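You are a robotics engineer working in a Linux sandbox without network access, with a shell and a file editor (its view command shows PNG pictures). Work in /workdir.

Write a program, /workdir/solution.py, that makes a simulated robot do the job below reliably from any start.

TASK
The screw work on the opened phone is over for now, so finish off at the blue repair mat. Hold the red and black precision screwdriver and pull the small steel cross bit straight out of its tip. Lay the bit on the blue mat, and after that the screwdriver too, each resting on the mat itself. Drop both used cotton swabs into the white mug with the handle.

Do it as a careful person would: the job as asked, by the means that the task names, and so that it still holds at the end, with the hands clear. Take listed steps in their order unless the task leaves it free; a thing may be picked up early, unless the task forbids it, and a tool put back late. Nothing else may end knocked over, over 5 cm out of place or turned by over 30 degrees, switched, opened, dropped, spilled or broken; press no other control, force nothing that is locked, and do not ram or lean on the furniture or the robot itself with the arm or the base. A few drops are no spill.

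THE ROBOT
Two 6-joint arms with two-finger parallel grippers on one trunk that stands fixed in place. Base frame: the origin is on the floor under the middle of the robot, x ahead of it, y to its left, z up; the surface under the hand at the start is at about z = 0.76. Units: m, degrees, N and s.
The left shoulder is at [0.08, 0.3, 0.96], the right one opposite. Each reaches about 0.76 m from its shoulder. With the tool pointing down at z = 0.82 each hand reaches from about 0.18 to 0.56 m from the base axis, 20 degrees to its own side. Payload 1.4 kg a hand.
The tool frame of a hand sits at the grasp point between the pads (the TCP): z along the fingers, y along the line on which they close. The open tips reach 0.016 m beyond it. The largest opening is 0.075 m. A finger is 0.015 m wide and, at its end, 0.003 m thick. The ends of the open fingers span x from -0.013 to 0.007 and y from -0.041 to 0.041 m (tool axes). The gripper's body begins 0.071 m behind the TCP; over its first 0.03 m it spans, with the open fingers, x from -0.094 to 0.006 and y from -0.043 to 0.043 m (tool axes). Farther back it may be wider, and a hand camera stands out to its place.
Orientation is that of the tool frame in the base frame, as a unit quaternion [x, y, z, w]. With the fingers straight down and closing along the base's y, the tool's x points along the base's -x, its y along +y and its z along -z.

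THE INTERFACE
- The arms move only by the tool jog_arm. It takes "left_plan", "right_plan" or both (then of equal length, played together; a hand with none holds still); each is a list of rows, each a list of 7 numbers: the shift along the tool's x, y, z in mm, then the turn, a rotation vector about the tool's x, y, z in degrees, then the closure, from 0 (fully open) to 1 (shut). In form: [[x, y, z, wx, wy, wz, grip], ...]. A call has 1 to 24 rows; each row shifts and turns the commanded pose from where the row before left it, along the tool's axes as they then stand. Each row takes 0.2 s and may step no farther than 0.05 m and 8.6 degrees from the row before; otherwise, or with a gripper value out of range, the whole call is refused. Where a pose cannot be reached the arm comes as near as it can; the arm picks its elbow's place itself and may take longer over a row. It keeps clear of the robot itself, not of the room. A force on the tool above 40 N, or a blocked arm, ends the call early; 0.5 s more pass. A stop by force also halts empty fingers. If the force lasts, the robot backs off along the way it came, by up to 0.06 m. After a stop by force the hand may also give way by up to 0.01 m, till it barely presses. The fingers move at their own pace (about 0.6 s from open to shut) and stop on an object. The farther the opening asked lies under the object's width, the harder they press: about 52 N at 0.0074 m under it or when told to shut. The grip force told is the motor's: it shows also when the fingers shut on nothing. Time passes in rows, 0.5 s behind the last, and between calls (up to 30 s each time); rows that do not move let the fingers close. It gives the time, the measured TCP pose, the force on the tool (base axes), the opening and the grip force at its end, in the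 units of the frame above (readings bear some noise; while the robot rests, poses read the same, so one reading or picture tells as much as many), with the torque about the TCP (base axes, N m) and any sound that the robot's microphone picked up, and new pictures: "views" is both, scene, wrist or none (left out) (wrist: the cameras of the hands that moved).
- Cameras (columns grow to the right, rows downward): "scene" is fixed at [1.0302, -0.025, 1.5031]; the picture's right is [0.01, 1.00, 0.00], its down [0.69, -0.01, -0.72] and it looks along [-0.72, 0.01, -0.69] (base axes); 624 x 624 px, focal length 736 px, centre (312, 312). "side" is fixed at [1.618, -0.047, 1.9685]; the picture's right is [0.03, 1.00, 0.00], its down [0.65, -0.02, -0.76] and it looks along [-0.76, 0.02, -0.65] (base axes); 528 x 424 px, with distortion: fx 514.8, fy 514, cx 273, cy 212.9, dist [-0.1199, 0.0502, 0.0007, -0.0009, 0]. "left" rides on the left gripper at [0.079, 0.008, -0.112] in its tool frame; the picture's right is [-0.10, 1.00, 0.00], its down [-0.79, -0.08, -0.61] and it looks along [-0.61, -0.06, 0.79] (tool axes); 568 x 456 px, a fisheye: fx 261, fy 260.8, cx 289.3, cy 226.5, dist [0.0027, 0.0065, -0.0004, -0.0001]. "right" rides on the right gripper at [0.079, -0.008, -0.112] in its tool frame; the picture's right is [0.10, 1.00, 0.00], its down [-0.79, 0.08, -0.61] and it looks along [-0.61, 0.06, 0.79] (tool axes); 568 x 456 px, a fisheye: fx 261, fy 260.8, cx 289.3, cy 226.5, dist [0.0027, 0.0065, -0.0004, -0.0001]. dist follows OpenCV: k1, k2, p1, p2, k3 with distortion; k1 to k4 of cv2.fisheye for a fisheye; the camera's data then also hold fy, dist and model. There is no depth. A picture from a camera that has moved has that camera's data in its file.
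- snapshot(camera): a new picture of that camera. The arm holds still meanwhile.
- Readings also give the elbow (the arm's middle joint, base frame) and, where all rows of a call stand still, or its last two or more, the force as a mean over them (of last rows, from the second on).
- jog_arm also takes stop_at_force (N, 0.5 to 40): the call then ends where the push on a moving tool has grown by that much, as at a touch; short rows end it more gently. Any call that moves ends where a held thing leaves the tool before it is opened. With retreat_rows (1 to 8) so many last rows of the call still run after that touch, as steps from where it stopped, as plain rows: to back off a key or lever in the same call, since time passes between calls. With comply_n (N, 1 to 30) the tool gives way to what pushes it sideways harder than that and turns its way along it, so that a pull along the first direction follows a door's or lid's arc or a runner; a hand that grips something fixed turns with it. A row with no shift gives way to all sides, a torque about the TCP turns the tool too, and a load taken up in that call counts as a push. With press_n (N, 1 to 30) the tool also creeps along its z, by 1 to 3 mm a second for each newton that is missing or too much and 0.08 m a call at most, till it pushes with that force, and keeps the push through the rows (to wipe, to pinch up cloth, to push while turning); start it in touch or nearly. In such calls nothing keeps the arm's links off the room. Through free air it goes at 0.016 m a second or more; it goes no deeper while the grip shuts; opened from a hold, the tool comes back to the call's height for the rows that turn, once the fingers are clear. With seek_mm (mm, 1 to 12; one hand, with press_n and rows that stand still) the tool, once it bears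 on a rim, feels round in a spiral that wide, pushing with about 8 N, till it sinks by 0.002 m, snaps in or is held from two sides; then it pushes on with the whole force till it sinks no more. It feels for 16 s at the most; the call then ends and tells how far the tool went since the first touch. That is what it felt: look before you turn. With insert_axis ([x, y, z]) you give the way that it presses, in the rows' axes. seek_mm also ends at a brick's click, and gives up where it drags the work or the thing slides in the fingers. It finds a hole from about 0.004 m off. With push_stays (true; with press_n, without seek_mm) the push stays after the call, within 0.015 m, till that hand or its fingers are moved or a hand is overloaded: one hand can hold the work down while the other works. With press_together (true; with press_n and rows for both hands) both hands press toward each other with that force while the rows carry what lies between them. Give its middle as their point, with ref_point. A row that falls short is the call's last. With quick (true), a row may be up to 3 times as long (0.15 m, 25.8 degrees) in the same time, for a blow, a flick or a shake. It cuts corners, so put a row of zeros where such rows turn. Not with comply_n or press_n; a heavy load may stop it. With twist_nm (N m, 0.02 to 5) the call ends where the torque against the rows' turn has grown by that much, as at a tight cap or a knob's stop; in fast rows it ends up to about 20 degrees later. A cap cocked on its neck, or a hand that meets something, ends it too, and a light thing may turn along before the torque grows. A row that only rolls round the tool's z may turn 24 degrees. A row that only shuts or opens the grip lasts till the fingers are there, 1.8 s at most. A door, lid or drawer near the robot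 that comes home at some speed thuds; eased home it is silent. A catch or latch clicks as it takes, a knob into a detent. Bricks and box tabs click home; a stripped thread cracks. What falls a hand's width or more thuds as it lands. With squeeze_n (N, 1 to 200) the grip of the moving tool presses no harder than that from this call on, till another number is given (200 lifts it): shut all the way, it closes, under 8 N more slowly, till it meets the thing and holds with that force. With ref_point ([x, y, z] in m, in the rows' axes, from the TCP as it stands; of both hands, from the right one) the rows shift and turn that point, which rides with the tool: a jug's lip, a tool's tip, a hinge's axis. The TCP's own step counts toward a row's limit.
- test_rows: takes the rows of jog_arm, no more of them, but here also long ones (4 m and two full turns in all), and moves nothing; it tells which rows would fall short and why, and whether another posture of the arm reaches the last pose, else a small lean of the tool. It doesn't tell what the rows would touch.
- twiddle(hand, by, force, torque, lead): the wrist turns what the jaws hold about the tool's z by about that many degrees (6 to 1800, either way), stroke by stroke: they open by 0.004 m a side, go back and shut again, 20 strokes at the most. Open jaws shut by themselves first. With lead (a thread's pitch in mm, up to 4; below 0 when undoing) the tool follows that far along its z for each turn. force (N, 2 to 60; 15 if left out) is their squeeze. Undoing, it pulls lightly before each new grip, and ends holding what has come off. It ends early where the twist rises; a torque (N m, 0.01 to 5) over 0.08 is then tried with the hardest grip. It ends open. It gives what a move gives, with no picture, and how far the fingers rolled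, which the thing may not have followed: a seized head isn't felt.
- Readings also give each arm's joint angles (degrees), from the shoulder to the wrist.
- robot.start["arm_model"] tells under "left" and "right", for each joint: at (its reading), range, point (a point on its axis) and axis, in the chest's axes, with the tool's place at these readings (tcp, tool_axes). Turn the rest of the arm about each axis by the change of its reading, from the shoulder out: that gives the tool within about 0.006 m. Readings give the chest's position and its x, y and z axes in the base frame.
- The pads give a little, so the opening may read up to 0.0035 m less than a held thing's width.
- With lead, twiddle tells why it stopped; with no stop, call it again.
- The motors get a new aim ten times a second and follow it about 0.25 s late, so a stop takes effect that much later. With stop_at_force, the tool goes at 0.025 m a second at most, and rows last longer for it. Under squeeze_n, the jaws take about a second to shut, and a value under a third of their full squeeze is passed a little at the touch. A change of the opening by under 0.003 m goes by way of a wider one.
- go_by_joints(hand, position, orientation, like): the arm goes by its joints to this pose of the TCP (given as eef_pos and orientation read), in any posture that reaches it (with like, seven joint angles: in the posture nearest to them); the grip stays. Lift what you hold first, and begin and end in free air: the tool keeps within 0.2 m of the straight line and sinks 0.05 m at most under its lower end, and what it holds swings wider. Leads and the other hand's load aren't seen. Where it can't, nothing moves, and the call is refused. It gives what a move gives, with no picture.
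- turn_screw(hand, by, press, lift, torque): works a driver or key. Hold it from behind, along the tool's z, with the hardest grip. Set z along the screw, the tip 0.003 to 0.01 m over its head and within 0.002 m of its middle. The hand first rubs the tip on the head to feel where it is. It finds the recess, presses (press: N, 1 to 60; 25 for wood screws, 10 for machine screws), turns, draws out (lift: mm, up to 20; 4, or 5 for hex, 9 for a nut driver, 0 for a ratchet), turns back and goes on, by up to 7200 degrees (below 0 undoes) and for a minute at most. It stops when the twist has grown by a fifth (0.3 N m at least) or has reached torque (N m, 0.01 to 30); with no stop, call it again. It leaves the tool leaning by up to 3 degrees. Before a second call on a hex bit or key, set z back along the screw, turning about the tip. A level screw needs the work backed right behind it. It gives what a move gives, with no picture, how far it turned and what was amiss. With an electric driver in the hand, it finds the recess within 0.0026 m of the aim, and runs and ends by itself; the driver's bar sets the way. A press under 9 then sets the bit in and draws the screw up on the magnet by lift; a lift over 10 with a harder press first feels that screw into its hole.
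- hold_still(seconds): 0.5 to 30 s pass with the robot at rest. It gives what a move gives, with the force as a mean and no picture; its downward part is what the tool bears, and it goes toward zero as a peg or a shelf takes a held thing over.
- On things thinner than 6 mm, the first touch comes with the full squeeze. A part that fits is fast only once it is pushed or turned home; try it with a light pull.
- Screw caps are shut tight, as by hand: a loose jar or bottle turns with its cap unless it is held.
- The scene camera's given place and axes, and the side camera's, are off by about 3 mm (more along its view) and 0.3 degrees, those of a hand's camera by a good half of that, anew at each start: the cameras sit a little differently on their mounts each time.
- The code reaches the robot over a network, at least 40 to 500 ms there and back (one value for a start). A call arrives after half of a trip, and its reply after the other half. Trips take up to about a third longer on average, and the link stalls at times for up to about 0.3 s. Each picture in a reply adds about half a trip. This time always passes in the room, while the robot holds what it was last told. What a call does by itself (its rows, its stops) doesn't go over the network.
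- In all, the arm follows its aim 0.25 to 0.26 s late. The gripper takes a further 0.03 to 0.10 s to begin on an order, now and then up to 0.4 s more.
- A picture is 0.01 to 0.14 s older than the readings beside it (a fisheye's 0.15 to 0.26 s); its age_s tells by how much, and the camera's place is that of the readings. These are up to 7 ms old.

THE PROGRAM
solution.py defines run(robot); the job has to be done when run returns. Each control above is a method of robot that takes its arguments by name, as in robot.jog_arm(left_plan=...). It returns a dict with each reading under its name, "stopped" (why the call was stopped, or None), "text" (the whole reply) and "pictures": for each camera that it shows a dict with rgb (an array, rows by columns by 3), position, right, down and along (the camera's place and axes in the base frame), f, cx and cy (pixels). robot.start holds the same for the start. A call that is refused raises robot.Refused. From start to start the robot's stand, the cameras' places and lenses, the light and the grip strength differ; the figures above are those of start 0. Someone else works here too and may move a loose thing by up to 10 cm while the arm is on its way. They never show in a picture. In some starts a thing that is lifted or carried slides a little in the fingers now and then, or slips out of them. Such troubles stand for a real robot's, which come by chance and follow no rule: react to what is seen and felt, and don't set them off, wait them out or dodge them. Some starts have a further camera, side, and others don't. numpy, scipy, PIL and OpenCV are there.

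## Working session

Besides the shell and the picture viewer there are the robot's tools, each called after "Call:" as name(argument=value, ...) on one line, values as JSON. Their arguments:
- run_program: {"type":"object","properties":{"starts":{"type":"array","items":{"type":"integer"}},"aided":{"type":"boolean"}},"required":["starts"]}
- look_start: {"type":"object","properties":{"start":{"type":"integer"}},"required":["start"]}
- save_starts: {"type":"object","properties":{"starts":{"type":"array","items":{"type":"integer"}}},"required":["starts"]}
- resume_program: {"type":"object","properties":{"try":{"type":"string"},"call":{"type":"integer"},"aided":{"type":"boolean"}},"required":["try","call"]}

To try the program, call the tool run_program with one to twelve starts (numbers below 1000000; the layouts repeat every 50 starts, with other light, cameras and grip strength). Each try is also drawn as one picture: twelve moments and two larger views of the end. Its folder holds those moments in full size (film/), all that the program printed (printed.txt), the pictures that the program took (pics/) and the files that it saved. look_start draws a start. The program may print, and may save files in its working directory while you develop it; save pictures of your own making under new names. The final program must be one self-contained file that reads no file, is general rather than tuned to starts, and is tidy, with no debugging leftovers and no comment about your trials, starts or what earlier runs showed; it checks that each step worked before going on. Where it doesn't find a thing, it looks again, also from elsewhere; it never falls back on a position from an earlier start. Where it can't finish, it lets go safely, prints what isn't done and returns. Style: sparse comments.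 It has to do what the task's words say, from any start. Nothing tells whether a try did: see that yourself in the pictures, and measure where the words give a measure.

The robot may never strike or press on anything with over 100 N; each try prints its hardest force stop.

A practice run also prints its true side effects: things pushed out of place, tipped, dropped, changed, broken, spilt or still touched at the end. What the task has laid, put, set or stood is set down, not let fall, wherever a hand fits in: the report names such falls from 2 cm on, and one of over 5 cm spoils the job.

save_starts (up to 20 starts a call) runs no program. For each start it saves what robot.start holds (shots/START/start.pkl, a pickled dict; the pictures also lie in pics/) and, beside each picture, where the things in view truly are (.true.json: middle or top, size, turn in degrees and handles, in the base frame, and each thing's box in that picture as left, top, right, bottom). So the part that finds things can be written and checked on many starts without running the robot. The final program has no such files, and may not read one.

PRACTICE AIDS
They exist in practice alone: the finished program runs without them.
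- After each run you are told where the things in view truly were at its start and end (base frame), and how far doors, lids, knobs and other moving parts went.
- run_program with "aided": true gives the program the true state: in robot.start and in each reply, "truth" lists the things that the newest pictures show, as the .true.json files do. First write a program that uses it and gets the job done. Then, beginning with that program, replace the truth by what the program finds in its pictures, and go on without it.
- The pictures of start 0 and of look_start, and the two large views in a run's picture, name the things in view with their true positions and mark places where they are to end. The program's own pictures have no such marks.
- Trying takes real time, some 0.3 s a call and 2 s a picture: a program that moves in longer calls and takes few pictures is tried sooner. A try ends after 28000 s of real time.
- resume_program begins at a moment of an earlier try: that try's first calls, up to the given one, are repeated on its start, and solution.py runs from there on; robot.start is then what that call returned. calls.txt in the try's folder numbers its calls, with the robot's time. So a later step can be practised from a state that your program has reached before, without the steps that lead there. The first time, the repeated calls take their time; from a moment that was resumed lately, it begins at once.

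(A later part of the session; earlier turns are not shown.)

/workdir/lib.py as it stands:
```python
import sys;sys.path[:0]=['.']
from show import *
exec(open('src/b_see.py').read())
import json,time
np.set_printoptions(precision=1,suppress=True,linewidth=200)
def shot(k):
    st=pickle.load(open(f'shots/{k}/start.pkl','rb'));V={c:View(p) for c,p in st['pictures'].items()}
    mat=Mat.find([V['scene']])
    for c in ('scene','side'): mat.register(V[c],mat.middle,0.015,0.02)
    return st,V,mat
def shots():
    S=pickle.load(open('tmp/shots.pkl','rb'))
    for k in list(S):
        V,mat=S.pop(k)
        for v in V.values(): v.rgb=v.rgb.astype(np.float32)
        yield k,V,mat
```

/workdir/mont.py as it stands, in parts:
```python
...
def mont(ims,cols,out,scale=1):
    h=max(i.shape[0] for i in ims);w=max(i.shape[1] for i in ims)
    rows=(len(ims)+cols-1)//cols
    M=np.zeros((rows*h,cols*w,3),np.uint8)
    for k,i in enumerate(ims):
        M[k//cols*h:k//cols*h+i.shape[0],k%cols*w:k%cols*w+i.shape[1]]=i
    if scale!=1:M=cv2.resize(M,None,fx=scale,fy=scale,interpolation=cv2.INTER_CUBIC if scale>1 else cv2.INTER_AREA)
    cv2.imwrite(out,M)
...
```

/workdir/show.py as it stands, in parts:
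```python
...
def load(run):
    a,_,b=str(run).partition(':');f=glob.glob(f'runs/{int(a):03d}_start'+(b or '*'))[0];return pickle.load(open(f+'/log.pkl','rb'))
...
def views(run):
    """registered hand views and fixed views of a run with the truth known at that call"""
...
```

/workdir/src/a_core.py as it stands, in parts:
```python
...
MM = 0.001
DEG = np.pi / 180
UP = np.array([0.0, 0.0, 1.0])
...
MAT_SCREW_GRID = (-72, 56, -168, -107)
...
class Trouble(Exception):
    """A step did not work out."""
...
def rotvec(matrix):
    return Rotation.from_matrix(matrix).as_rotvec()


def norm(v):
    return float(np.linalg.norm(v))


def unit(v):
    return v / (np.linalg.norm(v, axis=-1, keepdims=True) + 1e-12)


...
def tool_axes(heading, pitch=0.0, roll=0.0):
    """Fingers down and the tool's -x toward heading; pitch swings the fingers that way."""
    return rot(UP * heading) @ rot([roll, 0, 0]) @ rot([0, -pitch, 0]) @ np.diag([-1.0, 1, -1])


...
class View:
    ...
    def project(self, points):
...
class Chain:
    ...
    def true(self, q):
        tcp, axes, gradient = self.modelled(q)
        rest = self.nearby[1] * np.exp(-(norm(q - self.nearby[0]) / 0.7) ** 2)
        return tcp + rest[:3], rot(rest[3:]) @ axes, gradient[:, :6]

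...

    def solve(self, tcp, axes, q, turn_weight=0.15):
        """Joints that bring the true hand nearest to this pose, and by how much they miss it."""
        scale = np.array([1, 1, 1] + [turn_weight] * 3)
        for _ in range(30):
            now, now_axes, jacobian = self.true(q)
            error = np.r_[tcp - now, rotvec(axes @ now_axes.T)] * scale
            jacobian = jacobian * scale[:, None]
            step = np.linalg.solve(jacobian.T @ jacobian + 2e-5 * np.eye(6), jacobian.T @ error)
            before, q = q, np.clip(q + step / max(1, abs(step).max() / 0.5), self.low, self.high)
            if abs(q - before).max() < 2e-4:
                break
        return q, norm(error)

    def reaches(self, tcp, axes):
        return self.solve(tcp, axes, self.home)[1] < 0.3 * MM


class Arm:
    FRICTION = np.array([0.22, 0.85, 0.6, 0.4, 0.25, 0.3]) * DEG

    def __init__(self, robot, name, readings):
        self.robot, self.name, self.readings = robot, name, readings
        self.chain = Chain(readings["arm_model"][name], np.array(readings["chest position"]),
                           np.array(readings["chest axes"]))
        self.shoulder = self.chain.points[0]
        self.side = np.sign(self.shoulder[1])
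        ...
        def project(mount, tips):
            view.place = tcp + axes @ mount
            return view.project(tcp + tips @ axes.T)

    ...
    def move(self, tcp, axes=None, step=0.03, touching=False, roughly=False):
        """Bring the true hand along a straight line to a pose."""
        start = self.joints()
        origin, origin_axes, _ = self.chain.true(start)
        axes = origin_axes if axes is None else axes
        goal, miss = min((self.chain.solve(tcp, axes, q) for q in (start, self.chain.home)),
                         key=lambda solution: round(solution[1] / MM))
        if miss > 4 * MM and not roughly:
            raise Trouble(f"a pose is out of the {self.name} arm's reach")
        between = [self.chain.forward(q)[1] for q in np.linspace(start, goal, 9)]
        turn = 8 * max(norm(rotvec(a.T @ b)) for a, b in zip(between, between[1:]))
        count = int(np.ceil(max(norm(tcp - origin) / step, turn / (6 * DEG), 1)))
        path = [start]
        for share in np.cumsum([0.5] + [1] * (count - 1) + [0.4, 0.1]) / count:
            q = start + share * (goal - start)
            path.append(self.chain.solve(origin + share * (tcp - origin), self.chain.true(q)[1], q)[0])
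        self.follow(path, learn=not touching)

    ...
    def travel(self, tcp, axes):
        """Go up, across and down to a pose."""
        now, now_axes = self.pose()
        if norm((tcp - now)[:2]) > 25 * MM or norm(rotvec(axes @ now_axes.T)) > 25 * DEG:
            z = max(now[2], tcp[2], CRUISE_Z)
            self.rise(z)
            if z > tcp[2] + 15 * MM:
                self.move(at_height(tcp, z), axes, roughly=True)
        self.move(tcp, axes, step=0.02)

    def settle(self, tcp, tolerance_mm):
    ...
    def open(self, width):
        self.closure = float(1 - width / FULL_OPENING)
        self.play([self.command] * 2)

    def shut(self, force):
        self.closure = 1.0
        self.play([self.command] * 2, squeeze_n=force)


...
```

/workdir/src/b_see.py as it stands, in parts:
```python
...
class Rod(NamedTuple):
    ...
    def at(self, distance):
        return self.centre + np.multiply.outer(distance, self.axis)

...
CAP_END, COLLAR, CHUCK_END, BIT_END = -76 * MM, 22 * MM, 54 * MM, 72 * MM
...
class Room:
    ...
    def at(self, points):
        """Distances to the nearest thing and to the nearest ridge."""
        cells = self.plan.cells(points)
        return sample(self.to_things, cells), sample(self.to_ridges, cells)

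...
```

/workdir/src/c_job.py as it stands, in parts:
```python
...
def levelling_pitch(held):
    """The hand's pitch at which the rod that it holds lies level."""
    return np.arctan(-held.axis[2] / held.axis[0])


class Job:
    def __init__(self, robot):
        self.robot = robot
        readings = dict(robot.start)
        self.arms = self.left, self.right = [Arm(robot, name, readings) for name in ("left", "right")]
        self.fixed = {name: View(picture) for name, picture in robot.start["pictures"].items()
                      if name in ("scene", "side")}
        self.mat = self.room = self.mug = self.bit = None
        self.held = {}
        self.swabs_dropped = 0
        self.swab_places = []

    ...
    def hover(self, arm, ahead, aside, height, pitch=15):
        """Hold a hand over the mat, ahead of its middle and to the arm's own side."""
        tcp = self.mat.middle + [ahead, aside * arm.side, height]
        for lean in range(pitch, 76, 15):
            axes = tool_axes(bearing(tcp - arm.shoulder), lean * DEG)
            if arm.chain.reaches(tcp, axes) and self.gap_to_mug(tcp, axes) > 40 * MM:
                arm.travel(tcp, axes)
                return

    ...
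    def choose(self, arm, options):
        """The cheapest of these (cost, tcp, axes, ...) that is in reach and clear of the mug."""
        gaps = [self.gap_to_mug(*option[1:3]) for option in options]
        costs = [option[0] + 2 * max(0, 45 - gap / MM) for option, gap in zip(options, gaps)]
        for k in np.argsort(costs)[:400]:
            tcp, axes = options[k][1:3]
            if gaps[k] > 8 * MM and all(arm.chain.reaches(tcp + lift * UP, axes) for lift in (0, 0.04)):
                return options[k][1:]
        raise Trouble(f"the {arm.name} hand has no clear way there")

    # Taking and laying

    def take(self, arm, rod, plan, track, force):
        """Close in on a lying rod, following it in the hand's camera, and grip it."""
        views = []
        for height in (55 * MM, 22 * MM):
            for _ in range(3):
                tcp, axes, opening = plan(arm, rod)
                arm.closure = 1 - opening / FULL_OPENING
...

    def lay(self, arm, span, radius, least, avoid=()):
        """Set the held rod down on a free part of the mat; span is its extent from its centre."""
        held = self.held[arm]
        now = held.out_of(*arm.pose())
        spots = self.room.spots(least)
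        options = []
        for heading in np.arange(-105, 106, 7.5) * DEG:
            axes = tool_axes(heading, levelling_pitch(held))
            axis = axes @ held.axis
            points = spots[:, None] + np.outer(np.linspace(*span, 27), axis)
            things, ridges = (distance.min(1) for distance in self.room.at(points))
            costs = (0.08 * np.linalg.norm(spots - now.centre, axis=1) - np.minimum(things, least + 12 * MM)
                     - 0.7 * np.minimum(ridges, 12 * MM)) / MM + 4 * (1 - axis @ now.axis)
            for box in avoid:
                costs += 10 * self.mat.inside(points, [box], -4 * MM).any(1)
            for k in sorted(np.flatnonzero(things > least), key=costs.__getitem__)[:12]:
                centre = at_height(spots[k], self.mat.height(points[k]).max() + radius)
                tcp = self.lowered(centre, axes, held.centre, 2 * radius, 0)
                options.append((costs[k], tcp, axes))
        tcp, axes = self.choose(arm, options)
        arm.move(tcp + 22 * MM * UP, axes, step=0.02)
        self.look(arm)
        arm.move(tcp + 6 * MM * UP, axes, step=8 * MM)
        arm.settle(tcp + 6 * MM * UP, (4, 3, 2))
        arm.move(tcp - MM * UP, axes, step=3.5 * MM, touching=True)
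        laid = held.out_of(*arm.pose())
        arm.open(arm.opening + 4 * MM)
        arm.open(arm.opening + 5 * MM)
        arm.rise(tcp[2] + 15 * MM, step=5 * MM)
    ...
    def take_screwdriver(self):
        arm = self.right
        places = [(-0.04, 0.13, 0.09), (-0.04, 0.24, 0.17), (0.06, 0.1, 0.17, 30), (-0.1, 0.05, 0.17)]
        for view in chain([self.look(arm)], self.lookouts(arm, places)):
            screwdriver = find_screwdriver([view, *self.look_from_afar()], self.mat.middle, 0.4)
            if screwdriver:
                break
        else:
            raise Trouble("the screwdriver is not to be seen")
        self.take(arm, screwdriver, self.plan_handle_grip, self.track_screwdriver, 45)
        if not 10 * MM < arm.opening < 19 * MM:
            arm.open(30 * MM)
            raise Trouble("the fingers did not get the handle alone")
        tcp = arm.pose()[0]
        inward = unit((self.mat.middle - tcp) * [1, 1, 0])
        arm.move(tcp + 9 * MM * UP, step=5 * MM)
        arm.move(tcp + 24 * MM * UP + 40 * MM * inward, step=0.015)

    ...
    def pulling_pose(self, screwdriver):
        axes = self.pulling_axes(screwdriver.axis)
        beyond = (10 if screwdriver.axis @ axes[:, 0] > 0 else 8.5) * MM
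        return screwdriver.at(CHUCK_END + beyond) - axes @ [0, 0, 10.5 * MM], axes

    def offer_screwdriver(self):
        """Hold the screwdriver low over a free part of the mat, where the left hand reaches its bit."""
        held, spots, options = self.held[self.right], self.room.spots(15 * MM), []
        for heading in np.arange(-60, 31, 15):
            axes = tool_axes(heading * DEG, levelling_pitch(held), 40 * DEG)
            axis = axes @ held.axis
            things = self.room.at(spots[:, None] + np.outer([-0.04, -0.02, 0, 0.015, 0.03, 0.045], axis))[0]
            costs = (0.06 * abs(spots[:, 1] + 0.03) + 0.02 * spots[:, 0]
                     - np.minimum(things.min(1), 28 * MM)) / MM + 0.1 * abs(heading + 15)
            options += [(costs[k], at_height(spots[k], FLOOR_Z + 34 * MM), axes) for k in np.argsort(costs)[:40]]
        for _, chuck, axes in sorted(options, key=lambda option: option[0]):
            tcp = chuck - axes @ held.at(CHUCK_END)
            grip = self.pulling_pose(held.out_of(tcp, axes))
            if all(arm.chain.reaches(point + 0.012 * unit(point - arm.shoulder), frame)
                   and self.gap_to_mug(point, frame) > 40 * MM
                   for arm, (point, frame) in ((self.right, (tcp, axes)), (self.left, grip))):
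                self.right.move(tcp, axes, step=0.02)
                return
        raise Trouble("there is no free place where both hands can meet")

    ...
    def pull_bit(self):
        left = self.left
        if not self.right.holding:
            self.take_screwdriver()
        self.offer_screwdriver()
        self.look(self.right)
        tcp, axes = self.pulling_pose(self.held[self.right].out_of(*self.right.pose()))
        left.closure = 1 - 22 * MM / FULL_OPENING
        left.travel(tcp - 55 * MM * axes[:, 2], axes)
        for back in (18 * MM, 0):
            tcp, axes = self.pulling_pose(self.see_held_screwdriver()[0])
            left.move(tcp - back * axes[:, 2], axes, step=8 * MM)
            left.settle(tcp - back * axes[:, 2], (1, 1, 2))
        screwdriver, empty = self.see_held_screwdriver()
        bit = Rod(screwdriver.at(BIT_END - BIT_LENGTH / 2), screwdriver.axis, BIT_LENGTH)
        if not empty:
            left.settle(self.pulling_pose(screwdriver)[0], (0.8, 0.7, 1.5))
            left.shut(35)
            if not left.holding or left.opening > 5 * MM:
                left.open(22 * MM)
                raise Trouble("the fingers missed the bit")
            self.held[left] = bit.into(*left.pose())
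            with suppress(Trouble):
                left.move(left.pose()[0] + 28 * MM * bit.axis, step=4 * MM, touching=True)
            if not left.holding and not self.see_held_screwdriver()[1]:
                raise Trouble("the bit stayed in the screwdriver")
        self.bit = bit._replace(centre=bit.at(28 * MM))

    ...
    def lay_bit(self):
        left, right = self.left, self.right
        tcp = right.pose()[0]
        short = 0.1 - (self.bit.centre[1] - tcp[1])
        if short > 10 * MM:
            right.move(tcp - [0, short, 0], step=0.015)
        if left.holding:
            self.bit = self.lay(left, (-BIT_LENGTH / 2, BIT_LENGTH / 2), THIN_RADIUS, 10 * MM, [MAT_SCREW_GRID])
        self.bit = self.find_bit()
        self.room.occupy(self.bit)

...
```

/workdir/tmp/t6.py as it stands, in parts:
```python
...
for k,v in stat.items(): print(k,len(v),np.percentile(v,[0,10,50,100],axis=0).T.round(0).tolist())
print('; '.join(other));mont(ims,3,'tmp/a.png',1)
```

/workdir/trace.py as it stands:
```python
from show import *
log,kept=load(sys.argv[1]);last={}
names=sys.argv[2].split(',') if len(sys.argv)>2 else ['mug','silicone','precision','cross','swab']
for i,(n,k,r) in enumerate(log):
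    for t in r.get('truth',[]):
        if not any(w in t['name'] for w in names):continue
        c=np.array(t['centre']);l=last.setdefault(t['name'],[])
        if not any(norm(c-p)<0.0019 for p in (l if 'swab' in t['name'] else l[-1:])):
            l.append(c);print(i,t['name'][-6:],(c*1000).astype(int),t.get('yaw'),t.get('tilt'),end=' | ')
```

Call:
run_program(starts=[3,11,0], aided=true)

```text
start 3: the program ran to its end; ended at 85 s after 51 calls; force stops 0; side effects: driver is still touched; picture: runs/008_start3/film.png
truly, at the start (base frame, m): precision screwdriver middle [0.227, -0.166, 0.772], turned 10.0 degrees; silicone repair mat middle [0.368, 0.078, 0.763], turned -90.0 degrees; used cotton swab middle [0.409, 0.087, 0.765], turned -69.0 degrees; mug middle [0.608, 0.054, 0.808], turned -90.0 degrees; used cotton swab middle [0.37, 0.149, 0.765], turned 147.0 degrees; plastic spacer frame middle [0.345, 0.388, 0.857], turned -100.0 degrees; wrapper scrap middle [0.389, -0.35, 0.791], turned -131.0 degrees; cracker middle [0.371, -0.365, 0.789], turned -133.0 degrees; cracker middle [0.37, -0.362, 0.784], turned -129.0 degrees; foam pad case lid middle [0.328, 0.395, 0.851], turned to -0.0 degrees (shut 0.0, open 170.0); cracker middle [0.37, -0.36, 0.78], turned -131.0 degrees; cracker middle [0.369, -0.357, 0.775], turned -134.0 degrees; black foam pad middle [0.328, 0.395, 0.837], turned -109.0 degrees; foam pad case middle [0.328, 0.395, 0.84], turned -109.0 degrees; cracker middle [0.369, -0.355, 0.771], turned -131.0 degrees; pry pick case lid middle [0.332, 0.411, 0.873], turned to -0.0 degrees (shut 0.0, open 170.0)
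truly, at the end (base frame, m): precision screwdriver middle [0.453, -0.119, 0.793], turned 73.0 degrees; silicone repair mat middle [0.368, 0.078, 0.763], turned -90.0 degrees; used cotton swab middle [0.409, 0.087, 0.765], turned -69.0 degrees; mug middle [0.608, 0.054, 0.808], turned -90.0 degrees; used cotton swab middle [0.37, 0.149, 0.765], turned 147.0 degrees; screwdriver swivel cap middle [0.517, -0.137, 0.794], turned to 149.7 degrees (shut 0.0, open 360.0); cross bit middle [0.381, -0.021, 0.765], turned 83.0 degrees; tiny screw middle [0.331, -0.032, 0.763], turned -30.0 degrees; flex bracket middle [0.336, 0.038, 0.77], turned -90.0 degrees; tweezer leaf middle [0.29, -0.039, 0.767], turned to 3.2 degrees (shut 3.0, open 0.0); tiny screw middle [0.36, -0.118, 0.765], turned 0.0 degrees; sensor ribbon plug middle [0.339, 0.062, 0.77], turned -90.0 degrees; bent tweezers middle [0.295, -0.031, 0.763], turned 41.0 degrees; opened phone middle [0.307, 0.047, 0.767], turned -90.0 degrees; screen flex cable middle [0.293, 0.028, 0.77], turned -90.0 degrees; battery bracket middle [0.338, 0.071, 0.77], turned -90.0 degrees
truly, parts that move: foam pad case lid turns from 0 (shut) to 170 (open) degrees: -0 at the start, -0 to -0 on the way, -0 at the end; pry pick case lid turns from 0 (shut) to 170 (open) degrees: -0 at the start, -0 to -0 on the way, -0 at the end; tweezer leaf turns from 3 (shut) to 0 (open) degrees: 3.2 at the start, 3.2 to 3.2 on the way, 3.2 at the end; screwdriver swivel cap turns from 0 (shut) to 360 (open) degrees: 0 at the start, 0 to 149.7 on the way, 149.7 at the end; battery plug turns from 0 (shut) to 80 (open) degrees: -0 at the start, -0 to -0 on the way, -0 at the end
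pull_bit: a pose is out of the right arm's reach
ck (most recent call last):
  File "solution.py", line 1348, in run
    _run(_L)
    ~~~~^^^^
  File "solution.py", line 1281, in run
    done["lay the bit"] = job.attempt(job.lay_bit, 4)
                          ~~~~~~~~~~~^^^^^^^^^^^^^^^^
  File "solution.py", line 1261, in attempt
    step()
    ~~~~^^
  File "solution.py", line 1324, in new
    try: r = old(*a, **k)
             ~~~^^^^^^^^^
  File "solution.py", line 1123, in lay_bit
    self.bit = self.find_bit()
               ~~~~~~~~~~~~~^^
  File "solution.py", line 1324, in new
    try: r = old(*a, **k)
             ~~~^^^^^^^^^
  File "solution.py", line 1110, in find_bit
    and trace.share_on_mat > 0.8 and self.room.at(trace.rod.centre)[0] > 3 * MM]
                                     ~~~~~~~~~~~~^^^^^^^^^^^^^^^^^^
  File "solution.py", line 786, in at
    return sample(self.to_things, cells), sample(self.to_ridges, cells)
           ~~~~~~^^^^^^^^^^^^^^^^^^^^^^^
  File "solution.py", line 93, in sample
    return values[:len(flat)].reshape(*np.shape(pixels)[:-1], *image.shape[2:])
           ~~~~~~~~~~~~~~~~~~~~~~~~~~^^^^^^^^^^^^^^^^^^^^^^^^^^^^^^^^^^^^^^^^^^
TypeError: reshape() takes exactly 1 argument (0 given)

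start 11: the program ran to its end; ended at 114 s after 72 calls; force stops 0; side effects: driver is still touched; picture: runs/008_start11/film.png
truly, at the start (base frame, m): precision screwdriver middle [0.327, -0.166, 0.772], turned 10.0 degrees; silicone repair mat middle [0.468, 0.078, 0.763], turned -90.0 degrees; used cotton swab middle [0.509, 0.087, 0.765], turned -69.0 degrees; mug middle [0.708, 0.054, 0.808], turned -90.0 degrees; used cotton swab middle [0.47, 0.149, 0.765], turned 147.0 degrees; pry pick middle [0.41, 0.398, 0.855], turned -80.0 degrees; plastic spacer frame middle [0.445, 0.388, 0.857], turned -100.0 degrees; foam pad case lid middle [0.428, 0.395, 0.851], turned to -0.0 degrees (shut 0.0, open 170.0); black foam pad middle [0.428, 0.395, 0.837], turned -109.0 degrees; foam pad case middle [0.428, 0.395, 0.84], turned -109.0 degrees; pry pick case lid middle [0.432, 0.411, 0.873], turned to -0.0 degrees (shut 0.0, open 170.0); pry pick case middle [0.432, 0.411, 0.862], turned -109.0 degrees; thin black cable middle [0.373, -0.25, 0.763]; cracker middle [0.471, -0.365, 0.789], turned -133.0 degrees; cracker middle [0.47, -0.362, 0.784], turned -129.0 degrees; pry pick middle [0.415, 0.437, 0.855], turned 60.0 degrees
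truly, at the end (base frame, m): precision screwdriver middle [0.562, -0.11, 0.787], turned 75.0 degrees; silicone repair mat middle [0.468, 0.078, 0.763], turned -90.0 degrees; used cotton swab middle [0.509, 0.087, 0.765], turned -69.0 degrees; mug middle [0.708, 0.054, 0.808], turned -90.0 degrees; used cotton swab middle [0.47, 0.149, 0.765], turned 147.0 degrees; screwdriver swivel cap middle [0.626, -0.127, 0.787], turned to -1.5 degrees (shut 0.0, open 360.0); cross bit middle [0.468, -0.017, 0.765], turned 75.0 degrees; tiny screw middle [0.431, -0.032, 0.763], turned -30.0 degrees; flex bracket middle [0.436, 0.038, 0.77], turned -90.0 degrees; flex bracket screw middle [0.438, 0.04, 0.769], turned -90.0 degrees; opened phone middle [0.407, 0.047, 0.767], turned -90.0 degrees; sensor ribbon plug middle [0.439, 0.062, 0.77], turned -90.0 degrees; tweezer leaf middle [0.39, -0.039, 0.767], turned to 3.2 degrees (shut 3.0, open 0.0); screen flex cable middle [0.393, 0.028, 0.77], turned -90.0 degrees; bent tweezers middle [0.395, -0.031, 0.763], turned 41.0 degrees; battery bracket middle [0.438, 0.071, 0.77], turned -90.0 degrees
truly, parts that move: foam pad case lid turns from 0 (shut) to 170 (open) degrees: -0 at the start, -0 to -0 on the way, -0 at the end; pry pick case lid turns from 0 (shut) to 170 (open) degrees: -0 at the start, -0 to -0 on the way, -0 at the end; multimeter box lid turns from 0 (shut) to 150 (open) degrees: -0 at the start, -0 to -0 on the way, -0 at the end; tweezer leaf turns from 3 (shut) to 0 (open) degrees: 3.2 at the start, 3.2 to 3.2 on the way, 3.2 at the end; screwdriver swivel cap turns from 0 (shut) to 360 (open) degrees: 0 at the start, -7.1 to 1.1 on the way, -1.5 at the end; battery plug turns from 0 (shut) to 80 (open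) degrees: -0 at the start, -0 to -0 on the way, -0 at the end
pull_bit: stopped in row 7 (right hand): the held thing left the tool; the commanded pose is now the measured one
ck (most recent call last):
  File "solution.py", line 1348, in run
    _run(_L)
    ~~~~^^^^
  File "solution.py", line 1281, in run
    done["lay the bit"] = job.attempt(job.lay_bit, 4)
                          ~~~~~~~~~~~^^^^^^^^^^^^^^^^
  File "solution.py", line 1261, in attempt
    step()
    ~~~~^^
  File "solution.py", line 1324, in new
    try: r = old(*a, **k)
             ~~~^^^^^^^^^
  File "solution.py", line 1123, in lay_bit
    self.bit = self.find_bit()
               ~~~~~~~~~~~~~^^
  File "solution.py", line 1324, in new
    try: r = old(*a, **k)
             ~~~^^^^^^^^^
  File "solution.py", line 1110, in find_bit
    and trace.share_on_mat > 0.8 and self.room.at(trace.rod.centre)[0] > 3 * MM]
                                     ~~~~~~~~~~~~^^^^^^^^^^^^^^^^^^
  File "solution.py", line 786, in at
    return sample(self.to_things, cells), sample(self.to_ridges, cells)
           ~~~~~~^^^^^^^^^^^^^^^^^^^^^^^
  File "solution.py", line 93, in sample
    return values[:len(flat)].reshape(*np.shape(pixels)[:-1], *image.shape[2:])
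           ~~~~~~~~~~~~~~~~~~~~~~~~~~^^^^^^^^^^^^^^^^^^^^^^^^^^^^^^^^^^^^^^^^^^
TypeError: reshape() takes exactly 1 argument (0 given)

start 0: the program ran to its end; ended at 171 s after 113 calls; force stops 0; side effects: driver is still touched; picture: runs/008_start0/film.png
truly, at the start (base frame, m): precision screwdriver middle [0.277, -0.216, 0.772], turned 10.0 degrees; silicone repair mat middle [0.418, 0.028, 0.763], turned -90.0 degrees; used cotton swab middle [0.459, 0.037, 0.765], turned -69.0 degrees; mug middle [0.658, 0.004, 0.808], turned -90.0 degrees; used cotton swab middle [0.42, 0.099, 0.765], turned 147.0 degrees; pry pick middle [0.36, 0.348, 0.855], turned -80.0 degrees; foam pad case lid middle [0.378, 0.345, 0.851], turned to -0.0 degrees (shut 0.0, open 170.0); black foam pad middle [0.378, 0.345, 0.837], turned -109.0 degrees; foam pad case middle [0.378, 0.345, 0.84], turned -109.0 degrees; pry pick case lid middle [0.382, 0.361, 0.873], turned to -0.0 degrees (shut 0.0, open 170.0); plastic spacer frame middle [0.395, 0.338, 0.857], turned -100.0 degrees; pry pick case middle [0.382, 0.361, 0.862], turned -109.0 degrees; pry pick middle [0.365, 0.387, 0.855], turned 60.0 degrees; multimeter box lid middle [0.348, 0.389, 0.83], turned to -0.0 degrees (shut 0.0, open 150.0); black extension lead middle [0.451, -0.278, 0.765]; pry pick middle [0.412, 0.389, 0.855], turned -10.0 degrees
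truly, at the end (base frame, m): precision screwdriver middle [0.543, -0.146, 0.793], turned 74.0 degrees; silicone repair mat middle [0.418, 0.028, 0.763], turned -90.0 degrees; used cotton swab middle [0.459, 0.037, 0.765], turned -69.0 degrees; mug middle [0.658, 0.004, 0.808], turned -90.0 degrees; used cotton swab middle [0.42, 0.099, 0.765], turned 147.0 degrees; screwdriver swivel cap middle [0.608, -0.164, 0.794], turned to 0.6 degrees (shut 0.0, open 360.0); cross bit middle [0.45, -0.06, 0.765], turned 75.0 degrees; flex bracket middle [0.386, -0.012, 0.77], turned -90.0 degrees; shield screw middle [0.411, 0.011, 0.768], turned -90.0 degrees; sensor ribbon plug middle [0.389, 0.012, 0.77], turned -90.0 degrees; opened phone middle [0.357, -0.003, 0.767], turned -90.0 degrees; battery bracket middle [0.388, 0.021, 0.77], turned -90.0 degrees; screen flex cable middle [0.343, -0.022, 0.77], turned -90.0 degrees; tweezer leaf middle [0.34, -0.089, 0.767], turned to 3.2 degrees (shut 3.0, open 0.0); board flex cable middle [0.343, -0.001, 0.77], turned -90.0 degrees; phone battery middle [0.345, -0.003, 0.768], turned -90.0 degrees
truly, parts that move: foam pad case lid turns from 0 (shut) to 170 (open) degrees: -0 at the start, -0 to -0 on the way, -0 at the end; pry pick case lid turns from 0 (shut) to 170 (open) degrees: -0 at the start, -0 to -0 on the way, -0 at the end; multimeter box lid turns from 0 (shut) to 150 (open) degrees: -0 at the start, -0 to -0 on the way, -0 at the end; tweezer leaf turns from 3 (shut) to 0 (open) degrees: 3.2 at the start, 3.2 to 3.2 on the way, 3.2 at the end; screwdriver swivel cap turns from 0 (shut) to 360 (open) degrees: 0 at the start, 0 to 0.6 on the way, 0.6 at the end; battery plug turns from 0 (shut) to 80 (open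) degrees: -0 at the start, -0 to -0 on the way, -0 at the end
pull_bit: the fingers missed the bit
pull_bit: the fingers missed the bit
pull_bit: the fingers missed the bit
lay_bit: row 2 steps farther than a row can; nothing moved
ck (most recent call last):
  File "solution.py", line 1348, in run
    _run(_L)
    ~~~~^^^^
  File "solution.py", line 1281, in run
    done["lay the bit"] = job.attempt(job.lay_bit, 4)
                          ~~~~~~~~~~~^^^^^^^^^^^^^^^^
  File "solution.py", line 1261, in attempt
    step()
    ~~~~^^
  File "solution.py", line 1324, in new
    try: r = old(*a, **k)
             ~~~^^^^^^^^^
  File "solution.py", line 1123, in lay_bit
    self.bit = self.find_bit()
               ~~~~~~~~~~~~~^^
  File "solution.py", line 1324, in new
    try: r = old(*a, **k)
             ~~~^^^^^^^^^
  File "solution.py", line 1110, in find_bit
    and trace.share_on_mat > 0.8 and self.room.at(trace.rod.centre)[0] > 3 * MM]
                                     ~~~~~~~~~~~~^^^^^^^^^^^^^^^^^^
  File "solution.py", line 786, in at
    return sample(self.to_things, cells), sample(self.to_ridges, cells)
           ~~~~~~^^^^^^^^^^^^^^^^^^^^^^^
  File "solution.py", line 93, in sample
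    return values[:len(flat)].reshape(*np.shape(pixels)[:-1], *image.shape[2:])
           ~~~~~~~~~~~~~~~~~~~~~~~~~~^^^^^^^^^^^^^^^^^^^^^^^^^^^^^^^^^^^^^^^^^^
TypeError: reshape() takes exactly 1 argument (0 given)
```

```bash
cd /workdir && sed -i 's/reshape(\*np.shape(pixels)\[:-1\], \*image.shape\[2:\])/reshape(np.shape(pixels)[:-1] + image.shape[2:])/' src/a_core.py; sed -n '/SURVEY/,/OFFER/p' runs/008_start3/dbg.txt | sed 's/ mount.*//' | cut -c1-140; echo;  sed -n '/OFFER/,$p' runs/008_start0/dbg.txt | sed 's/ mount.*//' | grep -v look | cut -c1-140 | head -16; grep -E 'SHUT|SEE_H|FAIL' runs/008_start0/dbg.txt | tail -17; python3 trace.py 8:0 precision,cross
```

```text
[11] SURVEY [0.3695, 0.086, 0.766] 0 mug (236.0 -11.0 95.0)
[12] look right ok jump (0.3 0.3 0.3) 0
[16] move right (-140.3 -259.1 92.3) err (-1.2 -1.3 -0.5) F4 q [ 26 -14 146  45  90 109] t 27.2
[17] move right (-140.3 -259.1 75.6) err (-2.1 -0.7 -2.2) F3 q [ 26 -11 149  40  89 109] t 28.9
[18] look right ok jump (-0.7 -0.3 1.7) 0.6
[18] TRACK_SCREWDRIVER Rod((-141.4 -243.5 12.4) h92 s2 L0)
[19] move right (-140.7 -258.5 41.8) err (0.2 0.0 0.9) F3 q [ 26  -4 152  29  89 111] t 31.6
[20] look right ok jump (-0.2 -0.5 -0.3) 0.4
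[20] TRACK_SCREWDRIVER Rod((-141.4 -243.0 12.8) h93 s2 L0)
[21] move right (-140.8 -258.0 27.3) err (-1.1 -1.3 -1.9) F2 q [ 26   1 154  24  89 111] t 34.7
[21] settle right (1.2 1.1 -1.9) -> (1.2 1.1 -1.9) 0
[22] move right (-140.8 -258.0 20.3) err (-1.1 -1.1 -1.0) F1 q [ 26   2 155  21  89 111] t 36.6
[23] SHUT right 0.0151 39.4
[23] TAKE Rod((-141.4 -243.0 12.8) h93 s2 L0) held Rod((16.1 0.0 6.8) h-0 s-2 L0)
[24] move right (-142.3 -259.2 28.7) err (1.0 0.7 0.1) F1 q [ 26   0 154  25  89 111] t 40.2
[24] FAIL move a pose is out of the right arm's reach
[26] move left (-20.0 135.0 96.0) err (0.9 0.0 0.4) F4 q [ 16  11 121  36  90   3] t 43.2
[27] move right (104.2 -140.7 42.4) err (2.6 0.9 2.0) F1 q [17 43 98 10 59 38] t 47.8
[27] OFFER_SCREWDRIVER None

[26] OFFER_SCREWDRIVER None
[28] move left (-22.8 136.8 79.5) err (1.6 -0.3 -1.7) F4 q [ 22  24 109  33  90   1] t 48.1
[29] move left (24.5 -56.0 79.5) err (1.2 1.2 0.2) F1 q [27 45 87 18 52 29] t 51.5
[31] SEE_HELD_SCREWDRIVER Rod((91.3 -120.6 34.7) h165 s0 L0) False
[32] move left (27.7 -83.0 54.5) err (1.5 0.4 1.8) F7 q [30 51 83 15 53 32] t 54.9
[34] settle left (1.8 0.7 1.5) -> (-0.3 -0.9 0.4) 2
[36] SEE_HELD_SCREWDRIVER Rod((91.9 -120.4 34.4) h164 s0 L0) False
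[37] move left (29.6 -95.4 41.7) err (-0.7 -0.2 0.1) F1 q [31 54 80 13 53 33] t 60.4
[37] settle left (-0.6 0.3 -0.1) -> (-0.6 0.3 -0.1) 0
[39] SEE_HELD_SCREWDRIVER Rod((92.0 -120.4 34.6) h164 s0 L0) False
[40] settle left (-0.9 0.2 -0.2) -> (-0.5 0.2 -0.2) 1
[41] SHUT left 0.0072 40.8
[42] FAIL pull_bit the fingers missed the bit
[44] move left (28.5 -81.6 75.7) err (-1.1 0.5 -4.2) F2 q [30 49 82 18 53 32] t 68.9
[45] move left (27.4 -81.1 96.0) err (-2.2 0.3 -1.3) F7 q [30 46 81 22 53 32] t 70.6
[46] move left (-20.0 135.0 96.0) err (-0.5 0.2 0.6) F1 q [ 22  22 107  37  90   1] t 74.5
[42] FAIL pull_bit the fingers missed the bit
[51] SEE_HELD_SCREWDRIVER Rod((127.0 -108.6 38.3) h165 s-1 L0) False
[54] SEE_HELD_SCREWDRIVER Rod((127.0 -108.6 38.6) h165 s-1 L0) False
[57] SEE_HELD_SCREWDRIVER Rod((127.1 -108.8 38.6) h165 s-0 L0) False
[58] SHUT left 0.0065 41.5
[59] FAIL pull_bit the fingers missed the bit
[69] SEE_HELD_SCREWDRIVER Rod((88.9 -118.8 32.0) h164 s-1 L0) False
[72] SEE_HELD_SCREWDRIVER Rod((88.4 -118.8 32.1) h164 s-1 L0) False
[76] SEE_HELD_SCREWDRIVER Rod((89.1 -119.1 32.2) h164 s-0 L0) False
[78] SHUT left 0.0068 43.3
[79] FAIL pull_bit the fingers missed the bit
[89] SEE_HELD_SCREWDRIVER Rod((126.6 -110.2 37.2) h164 s-1 L0) False
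[93] SEE_HELD_SCREWDRIVER Rod((127.2 -110.3 37.0) h164 s-1 L0) False
[98] SEE_HELD_SCREWDRIVER Rod((127.1 -110.2 36.9) h164 s-0 L0) False
[99] SHUT left 0.003 31.8
[109] FAIL move row 2 steps farther than a row can; nothing moved
[112] FAIL find_bit reshape() takes exactly 1 argument (0 given)
0 driver [ 277 -216  772] 10.0 87 | 10 ss bit [ 274 -158  775] 10.0 87 | 24 driver [ 277 -215  783] 9.0 87 | 24 ss bit [ 275 -157  786] 9.0 87 | 25 driver [ 295 -179  797] 9.0 87 | 25 ss bit [ 293 -121  800] 9.0 87 | 26 driver [509 -92 795] 75.0 90 | 26 ss bit [452 -77 795] 75.0 90 | 47 driver [544 -80 799] 75.0 90 | 47 ss bit [488 -65 798] 75.0 90 | 64 driver [506 -91 793] 75.0 91 | 64 ss bit [450 -75 792] 75.0 91 | 84 driver [545 -82 798] 74.0 91 | 84 ss bit [489 -67 797] 74.0 91 | 99 driver [545 -83 796] 74.0 91 | 99 ss bit [488 -67 795] 74.0 91 | 100 ss bit [460 -58 792] 74.0 91 | 101 driver [ 544 -146  793] 74.0 91 | 102 ss bit [448 -58 787] 75.0 90 | 104 ss bit [448 -58 769] 75.0 90 | 105 ss bit [450 -58 770] 76.0 91 | 106 ss bit [450 -60 768] 76.0 91 | 107 ss bit [450 -60 765] 75.0 90 | 
```

```bash
cd /workdir && sed -n '/^\[100\]/,$p' runs/008_start0/dbg.txt | cut -c1-140; cat > tmp/t8.py <<'E'
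import sys;sys.path[:0]=['.']
from lib import *
ims=[]
for run in sys.argv[1:]:
    log,kept=load(run);mat,off,V=views(run);D={i:v for i,c,v,T in V}
    shut=[i for i,(n,k,r) in enumerate(log) if k.get('squeeze_n')==35]
    for s in shut[:1]+shut[1:][-1:]:
        l=max(i for i,c,v,T in V if i<s and c=='left');r=max(i for i,c,v,T in V if i<s and c=='right')
        p,a=D[l].pose;v=D[r];c=v.project(p+a@[0,0,.01]).astype(int);S=6
        M=np.float32([[S,0,-(c[0]-35)*S],[0,S,-(c[1]-30)*S]]);im=cv2.warpAffine(np.uint8(v.rgb[...,::-1]),M,(70*S,70*S),flags=cv2.INTER_CUBIC)
        for side in(-1,1):
            y=side*D[l].opening/2/MM
            P=v.project(p+np.array([[6,y,0],[5.6,y,16],[-5.6,y,16],[-16.8,y,0]])*MM@a.T)
            cv2.polylines(im,[np.int32(P*S+M[:,2])],False,(0,255,0))
        cv2.putText(im,f"{run} {s} {log[s][2]['left_opening']}",(2,14),0,.5,(0,255,255));ims.append(im)
mont(ims,4,'tmp/a.png',.9)
E
python3 tmp/t8.py 8:0 8:3 8:11
```

```text
[100] move left (36.7 -77.0 43.5) err (-1.2 0.9 -2.0) F1 q [29 53 81 15 52 30] t 151.2
[100] PULL_BIT None
[101] move right (139.2 -187.2 43.5) err (-0.4 1.0 -3.3) F7 q [ 4 58 67 36 54 24] t 153.7
[102] move left (22.5 -85.1 41.6) err (-0.3 1.1 -1.5) F8 q [43 62 50 54 97 29] t 157
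[103] look left ok jump (-0.9 -0.6 -0.1) 0.4 mount (-1.6 1.0 -0.7) 5
[104] move left (22.5 -85.1 25.6) err (-1.2 0.7 -2.9) F5 q [43 64 51 52 97 29] t 159.2
[105] settle left (-2.0 -0.4 -2.4) -> (-0.4 0.0 -2.0) 1
[106] move left (22.5 -85.1 18.6) err (0.8 -0.9 2.8) F4 q [43 64 51 52 97 29] t 162.2
[109] move left (23.2 -86.2 34.6) err (1.4 -0.8 4.7) F7 q [43 63 49 54 97 29] t 166.8
[109] FAIL move row 2 steps farther than a row can; nothing moved
[111] move left (19.4 -85.9 79.0) err (-8.5 7.1 -9.8) F7 q [44 60 47 62 97 29] t 170.9
[112] look left ok jump (-0.1 -0.0 -0.4) 0.2 mount (-1.4 0.9 -1.1) 6
[112] FAIL find_bit reshape() takes exactly 1 argument (0 given)
[112] CPU 13.66
```

View /workdir/tmp/a.png

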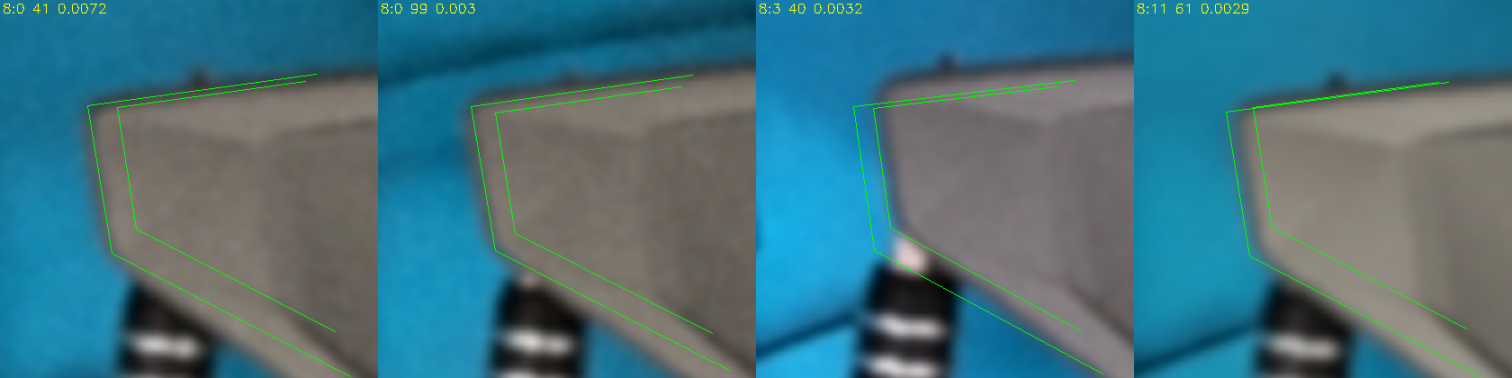

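```bash
cd /workdir && cat > ed.py <<'E'
def edit(path,*pairs):
    s=open(path).read()
    for p in pairs:
        if len(p)==2:
            assert s.count(p[0])==1,(s.count(p[0]),p[0]);s=s.replace(*p)
        else:
            a=s.index(p[0]);b=s.index(p[1],a) if p[1] else len(s);s=s[:a]+p[2]+s[b:]
    open(path,'w').write(s)
A,B,C='src/a_core.py','src/b_see.py','src/c_job.py'
E
cat > build.sh <<'E'
cat src/a_core.py src/b_see.py src/c_job.py "$@" > solution.py; python3 -c "import solution" && wc -l solution.py; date
E
python3 - <<'E'
from ed import *
edit(A,("    def solve(self","class Arm:",'''    def solve(self, tcp, axes, q):
        """Joints that bring the true hand nearest to this pose, and by how much they miss it."""
        scale = np.array([1, 1, 1, 0.05, 0.05, 0.05])
        for _ in range(30):
            now, now_axes, jacobian = self.true(q)
            error = np.r_[tcp - now, rotvec(axes @ now_axes.T)] * scale
            jacobian = jacobian * scale[:, None]
            for _ in range(3):
                step = np.linalg.solve(jacobian.T @ jacobian + 1e-5 * np.eye(6), jacobian.T @ error)
                jacobian = jacobian * np.where(step > 0, q < self.high, q > self.low)
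            before, q = q, np.clip(q + step / max(1, abs(step).max() / 0.5), self.low, self.high)
            if abs(q - before).max() < 2e-4:
                break
        return q, norm(error)

    def strain(self, tcp, axes):
        """By how many degrees a pose crowds the joints' limits; infinite when out of reach."""
        q, miss = self.solve(tcp, axes, self.home)
        room = np.minimum(q - self.low, self.high - q) / DEG
        return np.maximum(0, np.array([6, 6, 14, 6, 6, 5]) - room).sum() if miss < 0.1 * MM else np.inf


'''),
("        goal, miss = min(","        between =",'''        goal, miss = self.chain.solve(tcp, axes, start)
        if miss > 2.5 * MM:
            other = self.chain.solve(tcp, axes, self.chain.home)
            goal, miss = other if other[1] < miss / 2 else (goal, miss)
        if miss > 2.5 * MM and not roughly:
            raise Trouble(f"a pose is out of the {self.name} arm's reach")
'''))
edit(C,("arm.chain.reaches(tcp, axes) and self.gap","arm.chain.strain(tcp, axes) < 8 and self.gap"),
("        for k in np.argsort(costs)[:400]:","    # Taking",'''        best, lowest = None, np.inf
        for k in np.argsort(costs)[:500]:
            if costs[k] < lowest and gaps[k] > 8 * MM:
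                cost = costs[k] + 2 * arm.chain.strain(*options[k][1:3])
                if cost < lowest:
                    best, lowest = options[k][1:], cost
        if best is None:
            raise Trouble(f"the {arm.name} hand has no clear way there")
        return best

'''),
("40 * MM * inward, step=0.015)","40 * MM * inward, step=0.015, roughly=True)"),
("arm.chain.reaches(point + 0.012 * unit(point - arm.shoulder), frame)\n                   and","arm.chain.strain(point, frame) < 7 and"),
("        beyond = (10 if","    def offer",'''        beyond = (13.3 if screwdriver.axis @ axes[:, 0] > 0 else 10) * MM + self.bit_allowance
        return screwdriver.at(CHUCK_END + beyond) - axes @ [0, 0, 9.5 * MM], axes

'''),
("        self.held = {}\n","        self.held = {}\n        self.bit_allowance = 0.0\n"),
('''                left.open(22 * MM)
''','''                self.bit_allowance += 2 * MM if left.holding else -1.5 * MM
                left.open(22 * MM)
'''),
("radius, least, avoid=()):","radius, least, leans=(0,), avoid=()):"),
('''        for heading in np.arange(-105, 106, 7.5) * DEG:
            axes = tool_axes(heading, levelling_pitch(held))
            axis = axes @ held.axis''','''        for heading, lean in product(np.arange(-105, 106, 7.5), leans):
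            axes = tool_axes(heading * DEG, levelling_pitch(held) + lean * DEG)
            axis = axes @ held.axis'''),
("options.append((costs[k], tcp, axes))","options.append((costs[k] + lean / 3, tcp, axes))"),
("arm.move(tcp + 22 * MM * UP, axes, step=0.02)","arm.move(tcp + 22 * MM * UP, axes, step=0.02, roughly=True)"),
("THIN_RADIUS, 10 * MM, [MAT_SCREW_GRID])","THIN_RADIUS, 10 * MM,\n                                leans=(0, 10), avoid=[MAT_SCREW_GRID])"))
edit(A,("        self.move(tcp, axes, step=0.02)\n","        self.move(tcp, axes, step=0.02, roughly=True)\n"))
E
sh build.sh dev/logwrap.py
```

```text
1367 solution.py
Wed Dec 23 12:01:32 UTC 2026
```

Call:
run_program(starts=[1,4], aided=true)

```text
start 1: the program ran to its end; ended at 233 s after 155 calls; force stops 0; side effects: none; picture: runs/009_start1/film.png
truly, at the start (base frame, m): precision screwdriver middle [0.327, -0.166, 0.772], turned 10.0 degrees; silicone repair mat middle [0.468, 0.078, 0.763], turned -90.0 degrees; used cotton swab middle [0.509, 0.087, 0.765], turned -69.0 degrees; mug middle [0.708, 0.054, 0.808], turned -90.0 degrees; used cotton swab middle [0.47, 0.149, 0.765], turned 147.0 degrees; pry pick middle [0.41, 0.398, 0.855], turned -80.0 degrees; plastic spacer frame middle [0.445, 0.388, 0.857], turned -100.0 degrees; foam pad case lid middle [0.428, 0.395, 0.851], turned to -0.0 degrees (shut 0.0, open 170.0); black foam pad middle [0.428, 0.395, 0.837], turned -109.0 degrees; foam pad case middle [0.428, 0.395, 0.84], turned -109.0 degrees; pry pick case lid middle [0.432, 0.411, 0.873], turned to -0.0 degrees (shut 0.0, open 170.0); pry pick case middle [0.432, 0.411, 0.862], turned -109.0 degrees; thin black cable middle [0.373, -0.25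, 0.763]; cracker middle [0.471, -0.365, 0.789], turned -133.0 degrees; cracker middle [0.47, -0.362, 0.784], turned -129.0 degrees; plate middle [0.447, -0.368, 0.774], turned -90.0 degrees
truly, at the end (base frame, m): precision screwdriver middle [0.446, -0.075, 0.771], turned 89.0 degrees; silicone repair mat middle [0.468, 0.078, 0.763], turned -90.0 degrees; mug middle [0.708, 0.054, 0.808], turned -90.0 degrees; pry pick middle [0.41, 0.398, 0.855], turned -80.0 degrees; plastic spacer frame middle [0.445, 0.388, 0.857], turned -100.0 degrees; foam pad case lid middle [0.428, 0.395, 0.851], turned to -0.0 degrees (shut 0.0, open 170.0); pry pick case lid middle [0.432, 0.411, 0.873], turned to -0.0 degrees (shut 0.0, open 170.0); pry pick case middle [0.432, 0.411, 0.862], turned -109.0 degrees; black foam pad middle [0.428, 0.395, 0.837], turned -109.0 degrees; foam pad case middle [0.428, 0.395, 0.84], turned -109.0 degrees; pry pick middle [0.415, 0.437, 0.855], turned 60.0 degrees; pry pick middle [0.462, 0.439, 0.855], turned -10.0 degrees; cracker middle [0.471, -0.365, 0.789], turned -133.0 degrees; multimeter box lid middle [0.398, 0.439, 0.83], turned to -0.0 degrees (shut 0.0, open 150.0); cracker middle [0.47, -0.362, 0.784], turned -129.0 degrees; wrapper scrap middle [0.489, -0.35, 0.791], turned -131.0 degrees
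truly, parts that move: foam pad case lid turns from 0 (shut) to 170 (open) degrees: -0 at the start, -0 to -0 on the way, -0 at the end; pry pick case lid turns from 0 (shut) to 170 (open) degrees: -0 at the start, -0 to -0 on the way, -0 at the end; multimeter box lid turns from 0 (shut) to 150 (open) degrees: -0 at the start, -0 to -0 on the way, -0 at the end; tweezer leaf turns from 3 (shut) to 0 (open) degrees: 3.2 at the start, 3.2 to 3.2 on the way, 3.2 at the end; screwdriver swivel cap turns from 0 (shut) to 360 (open) degrees: 0 at the start, -2.5 to 0.1 on the way, 0.1 at the end; battery plug turns from 0 (shut) to 80 (open) degrees: -0 at the start, -0 to -0 on the way, -0 at the end; new battery plug turns from 0 (shut) to 80 (open) degrees: 80 at the start, 80 to 80 on the way, 80 at the end
drop_swabs: stopped in row 6 (left hand): the held thing left the tool; the commanded pose is now the measured one
The job is done.

start 4: the program ran to its end; ended at 419 s after 230 calls; force stops 0; side effects: none; picture: runs/009_start4/film.png
truly, at the start (base frame, m): precision screwdriver middle [0.277, -0.166, 0.772], turned 10.0 degrees; silicone repair mat middle [0.418, 0.078, 0.763], turned -90.0 degrees; used cotton swab middle [0.459, 0.087, 0.765], turned -69.0 degrees; mug middle [0.658, 0.054, 0.808], turned -90.0 degrees; used cotton swab middle [0.42, 0.149, 0.765], turned 147.0 degrees; pry pick middle [0.36, 0.398, 0.855], turned -80.0 degrees; wrapper scrap middle [0.439, -0.35, 0.791], turned -131.0 degrees; cracker middle [0.421, -0.365, 0.789], turned -133.0 degrees; cracker middle [0.42, -0.362, 0.784], turned -129.0 degrees; cracker middle [0.42, -0.36, 0.78], turned -131.0 degrees; foam pad case lid middle [0.378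, 0.395, 0.851], turned to -0.0 degrees (shut 0.0, open 170.0); cracker middle [0.419, -0.357, 0.775], turned -134.0 degrees; cracker middle [0.419, -0.355, 0.771], turned -131.0 degrees; plastic spacer frame middle [0.395, 0.388, 0.857], turned -100.0 degrees; black foam pad middle [0.378, 0.395, 0.837], turned -109.0 degrees; foam pad case middle [0.378, 0.395, 0.84], turned -109.0 degrees
truly, at the end (base frame, m): precision screwdriver middle [0.394, -0.074, 0.771], turned 89.0 degrees; silicone repair mat middle [0.418, 0.078, 0.763], turned -90.0 degrees; mug middle [0.658, 0.054, 0.808], turned -90.0 degrees; pry pick middle [0.36, 0.398, 0.855], turned -80.0 degrees; foam pad case lid middle [0.378, 0.395, 0.851], turned to -0.0 degrees (shut 0.0, open 170.0); plastic spacer frame middle [0.395, 0.388, 0.857], turned -100.0 degrees; pry pick case lid middle [0.382, 0.411, 0.873], turned to -0.0 degrees (shut 0.0, open 170.0); pry pick case middle [0.382, 0.411, 0.862], turned -109.0 degrees; black foam pad middle [0.378, 0.395, 0.837], turned -109.0 degrees; foam pad case middle [0.378, 0.395, 0.84], turned -109.0 degrees; wrapper scrap middle [0.439, -0.35, 0.791], turned -131.0 degrees; cracker middle [0.421, -0.365, 0.789], turned -133.0 degrees; cracker middle [0.42, -0.362, 0.784], turned -129.0 degrees; cracker middle [0.42, -0.36, 0.78], turned -131.0 degrees; pry pick middle [0.365, 0.437, 0.855], turned 60.0 degrees; cracker middle [0.419, -0.357, 0.775], turned -134.0 degrees
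truly, parts that move: foam pad case lid turns from 0 (shut) to 170 (open) degrees: -0 at the start, -0 to -0 on the way, -0 at the end; pry pick case lid turns from 0 (shut) to 170 (open) degrees: -0 at the start, -0 to -0 on the way, -0 at the end; tweezer leaf turns from 3 (shut) to 0 (open) degrees: 3.2 at the start, 3.2 to 3.2 on the way, 3.2 at the end; screwdriver swivel cap turns from 0 (shut) to 360 (open) degrees: 0 at the start, -3.5 to 0 on the way, -0.2 at the end; battery plug turns from 0 (shut) to 80 (open) degrees: -0 at the start, -0 to -0 on the way, -0 at the end; new battery plug turns from 0 (shut) to 80 (open) degrees: 80 at the start, 80 to 80 on the way, 80 at the end; multimeter box lid turns from 0 (shut) to 150 (open) degrees: -0 at the start, -0 to -0 on the way, -0 at the end
lay_screwdriver: the screwdriver is not where it was laid
lay_screwdriver: it is no longer where it was seen
lay_screwdriver: it is no longer where it was seen
lay_screwdriver: it is no longer where it was seen
lay_screwdriver: it is no longer where it was seen
lay_screwdriver: it is no longer where it was seen
drop_swabs: the fingers shut on nothing
Not done: lay the screwdriver
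```

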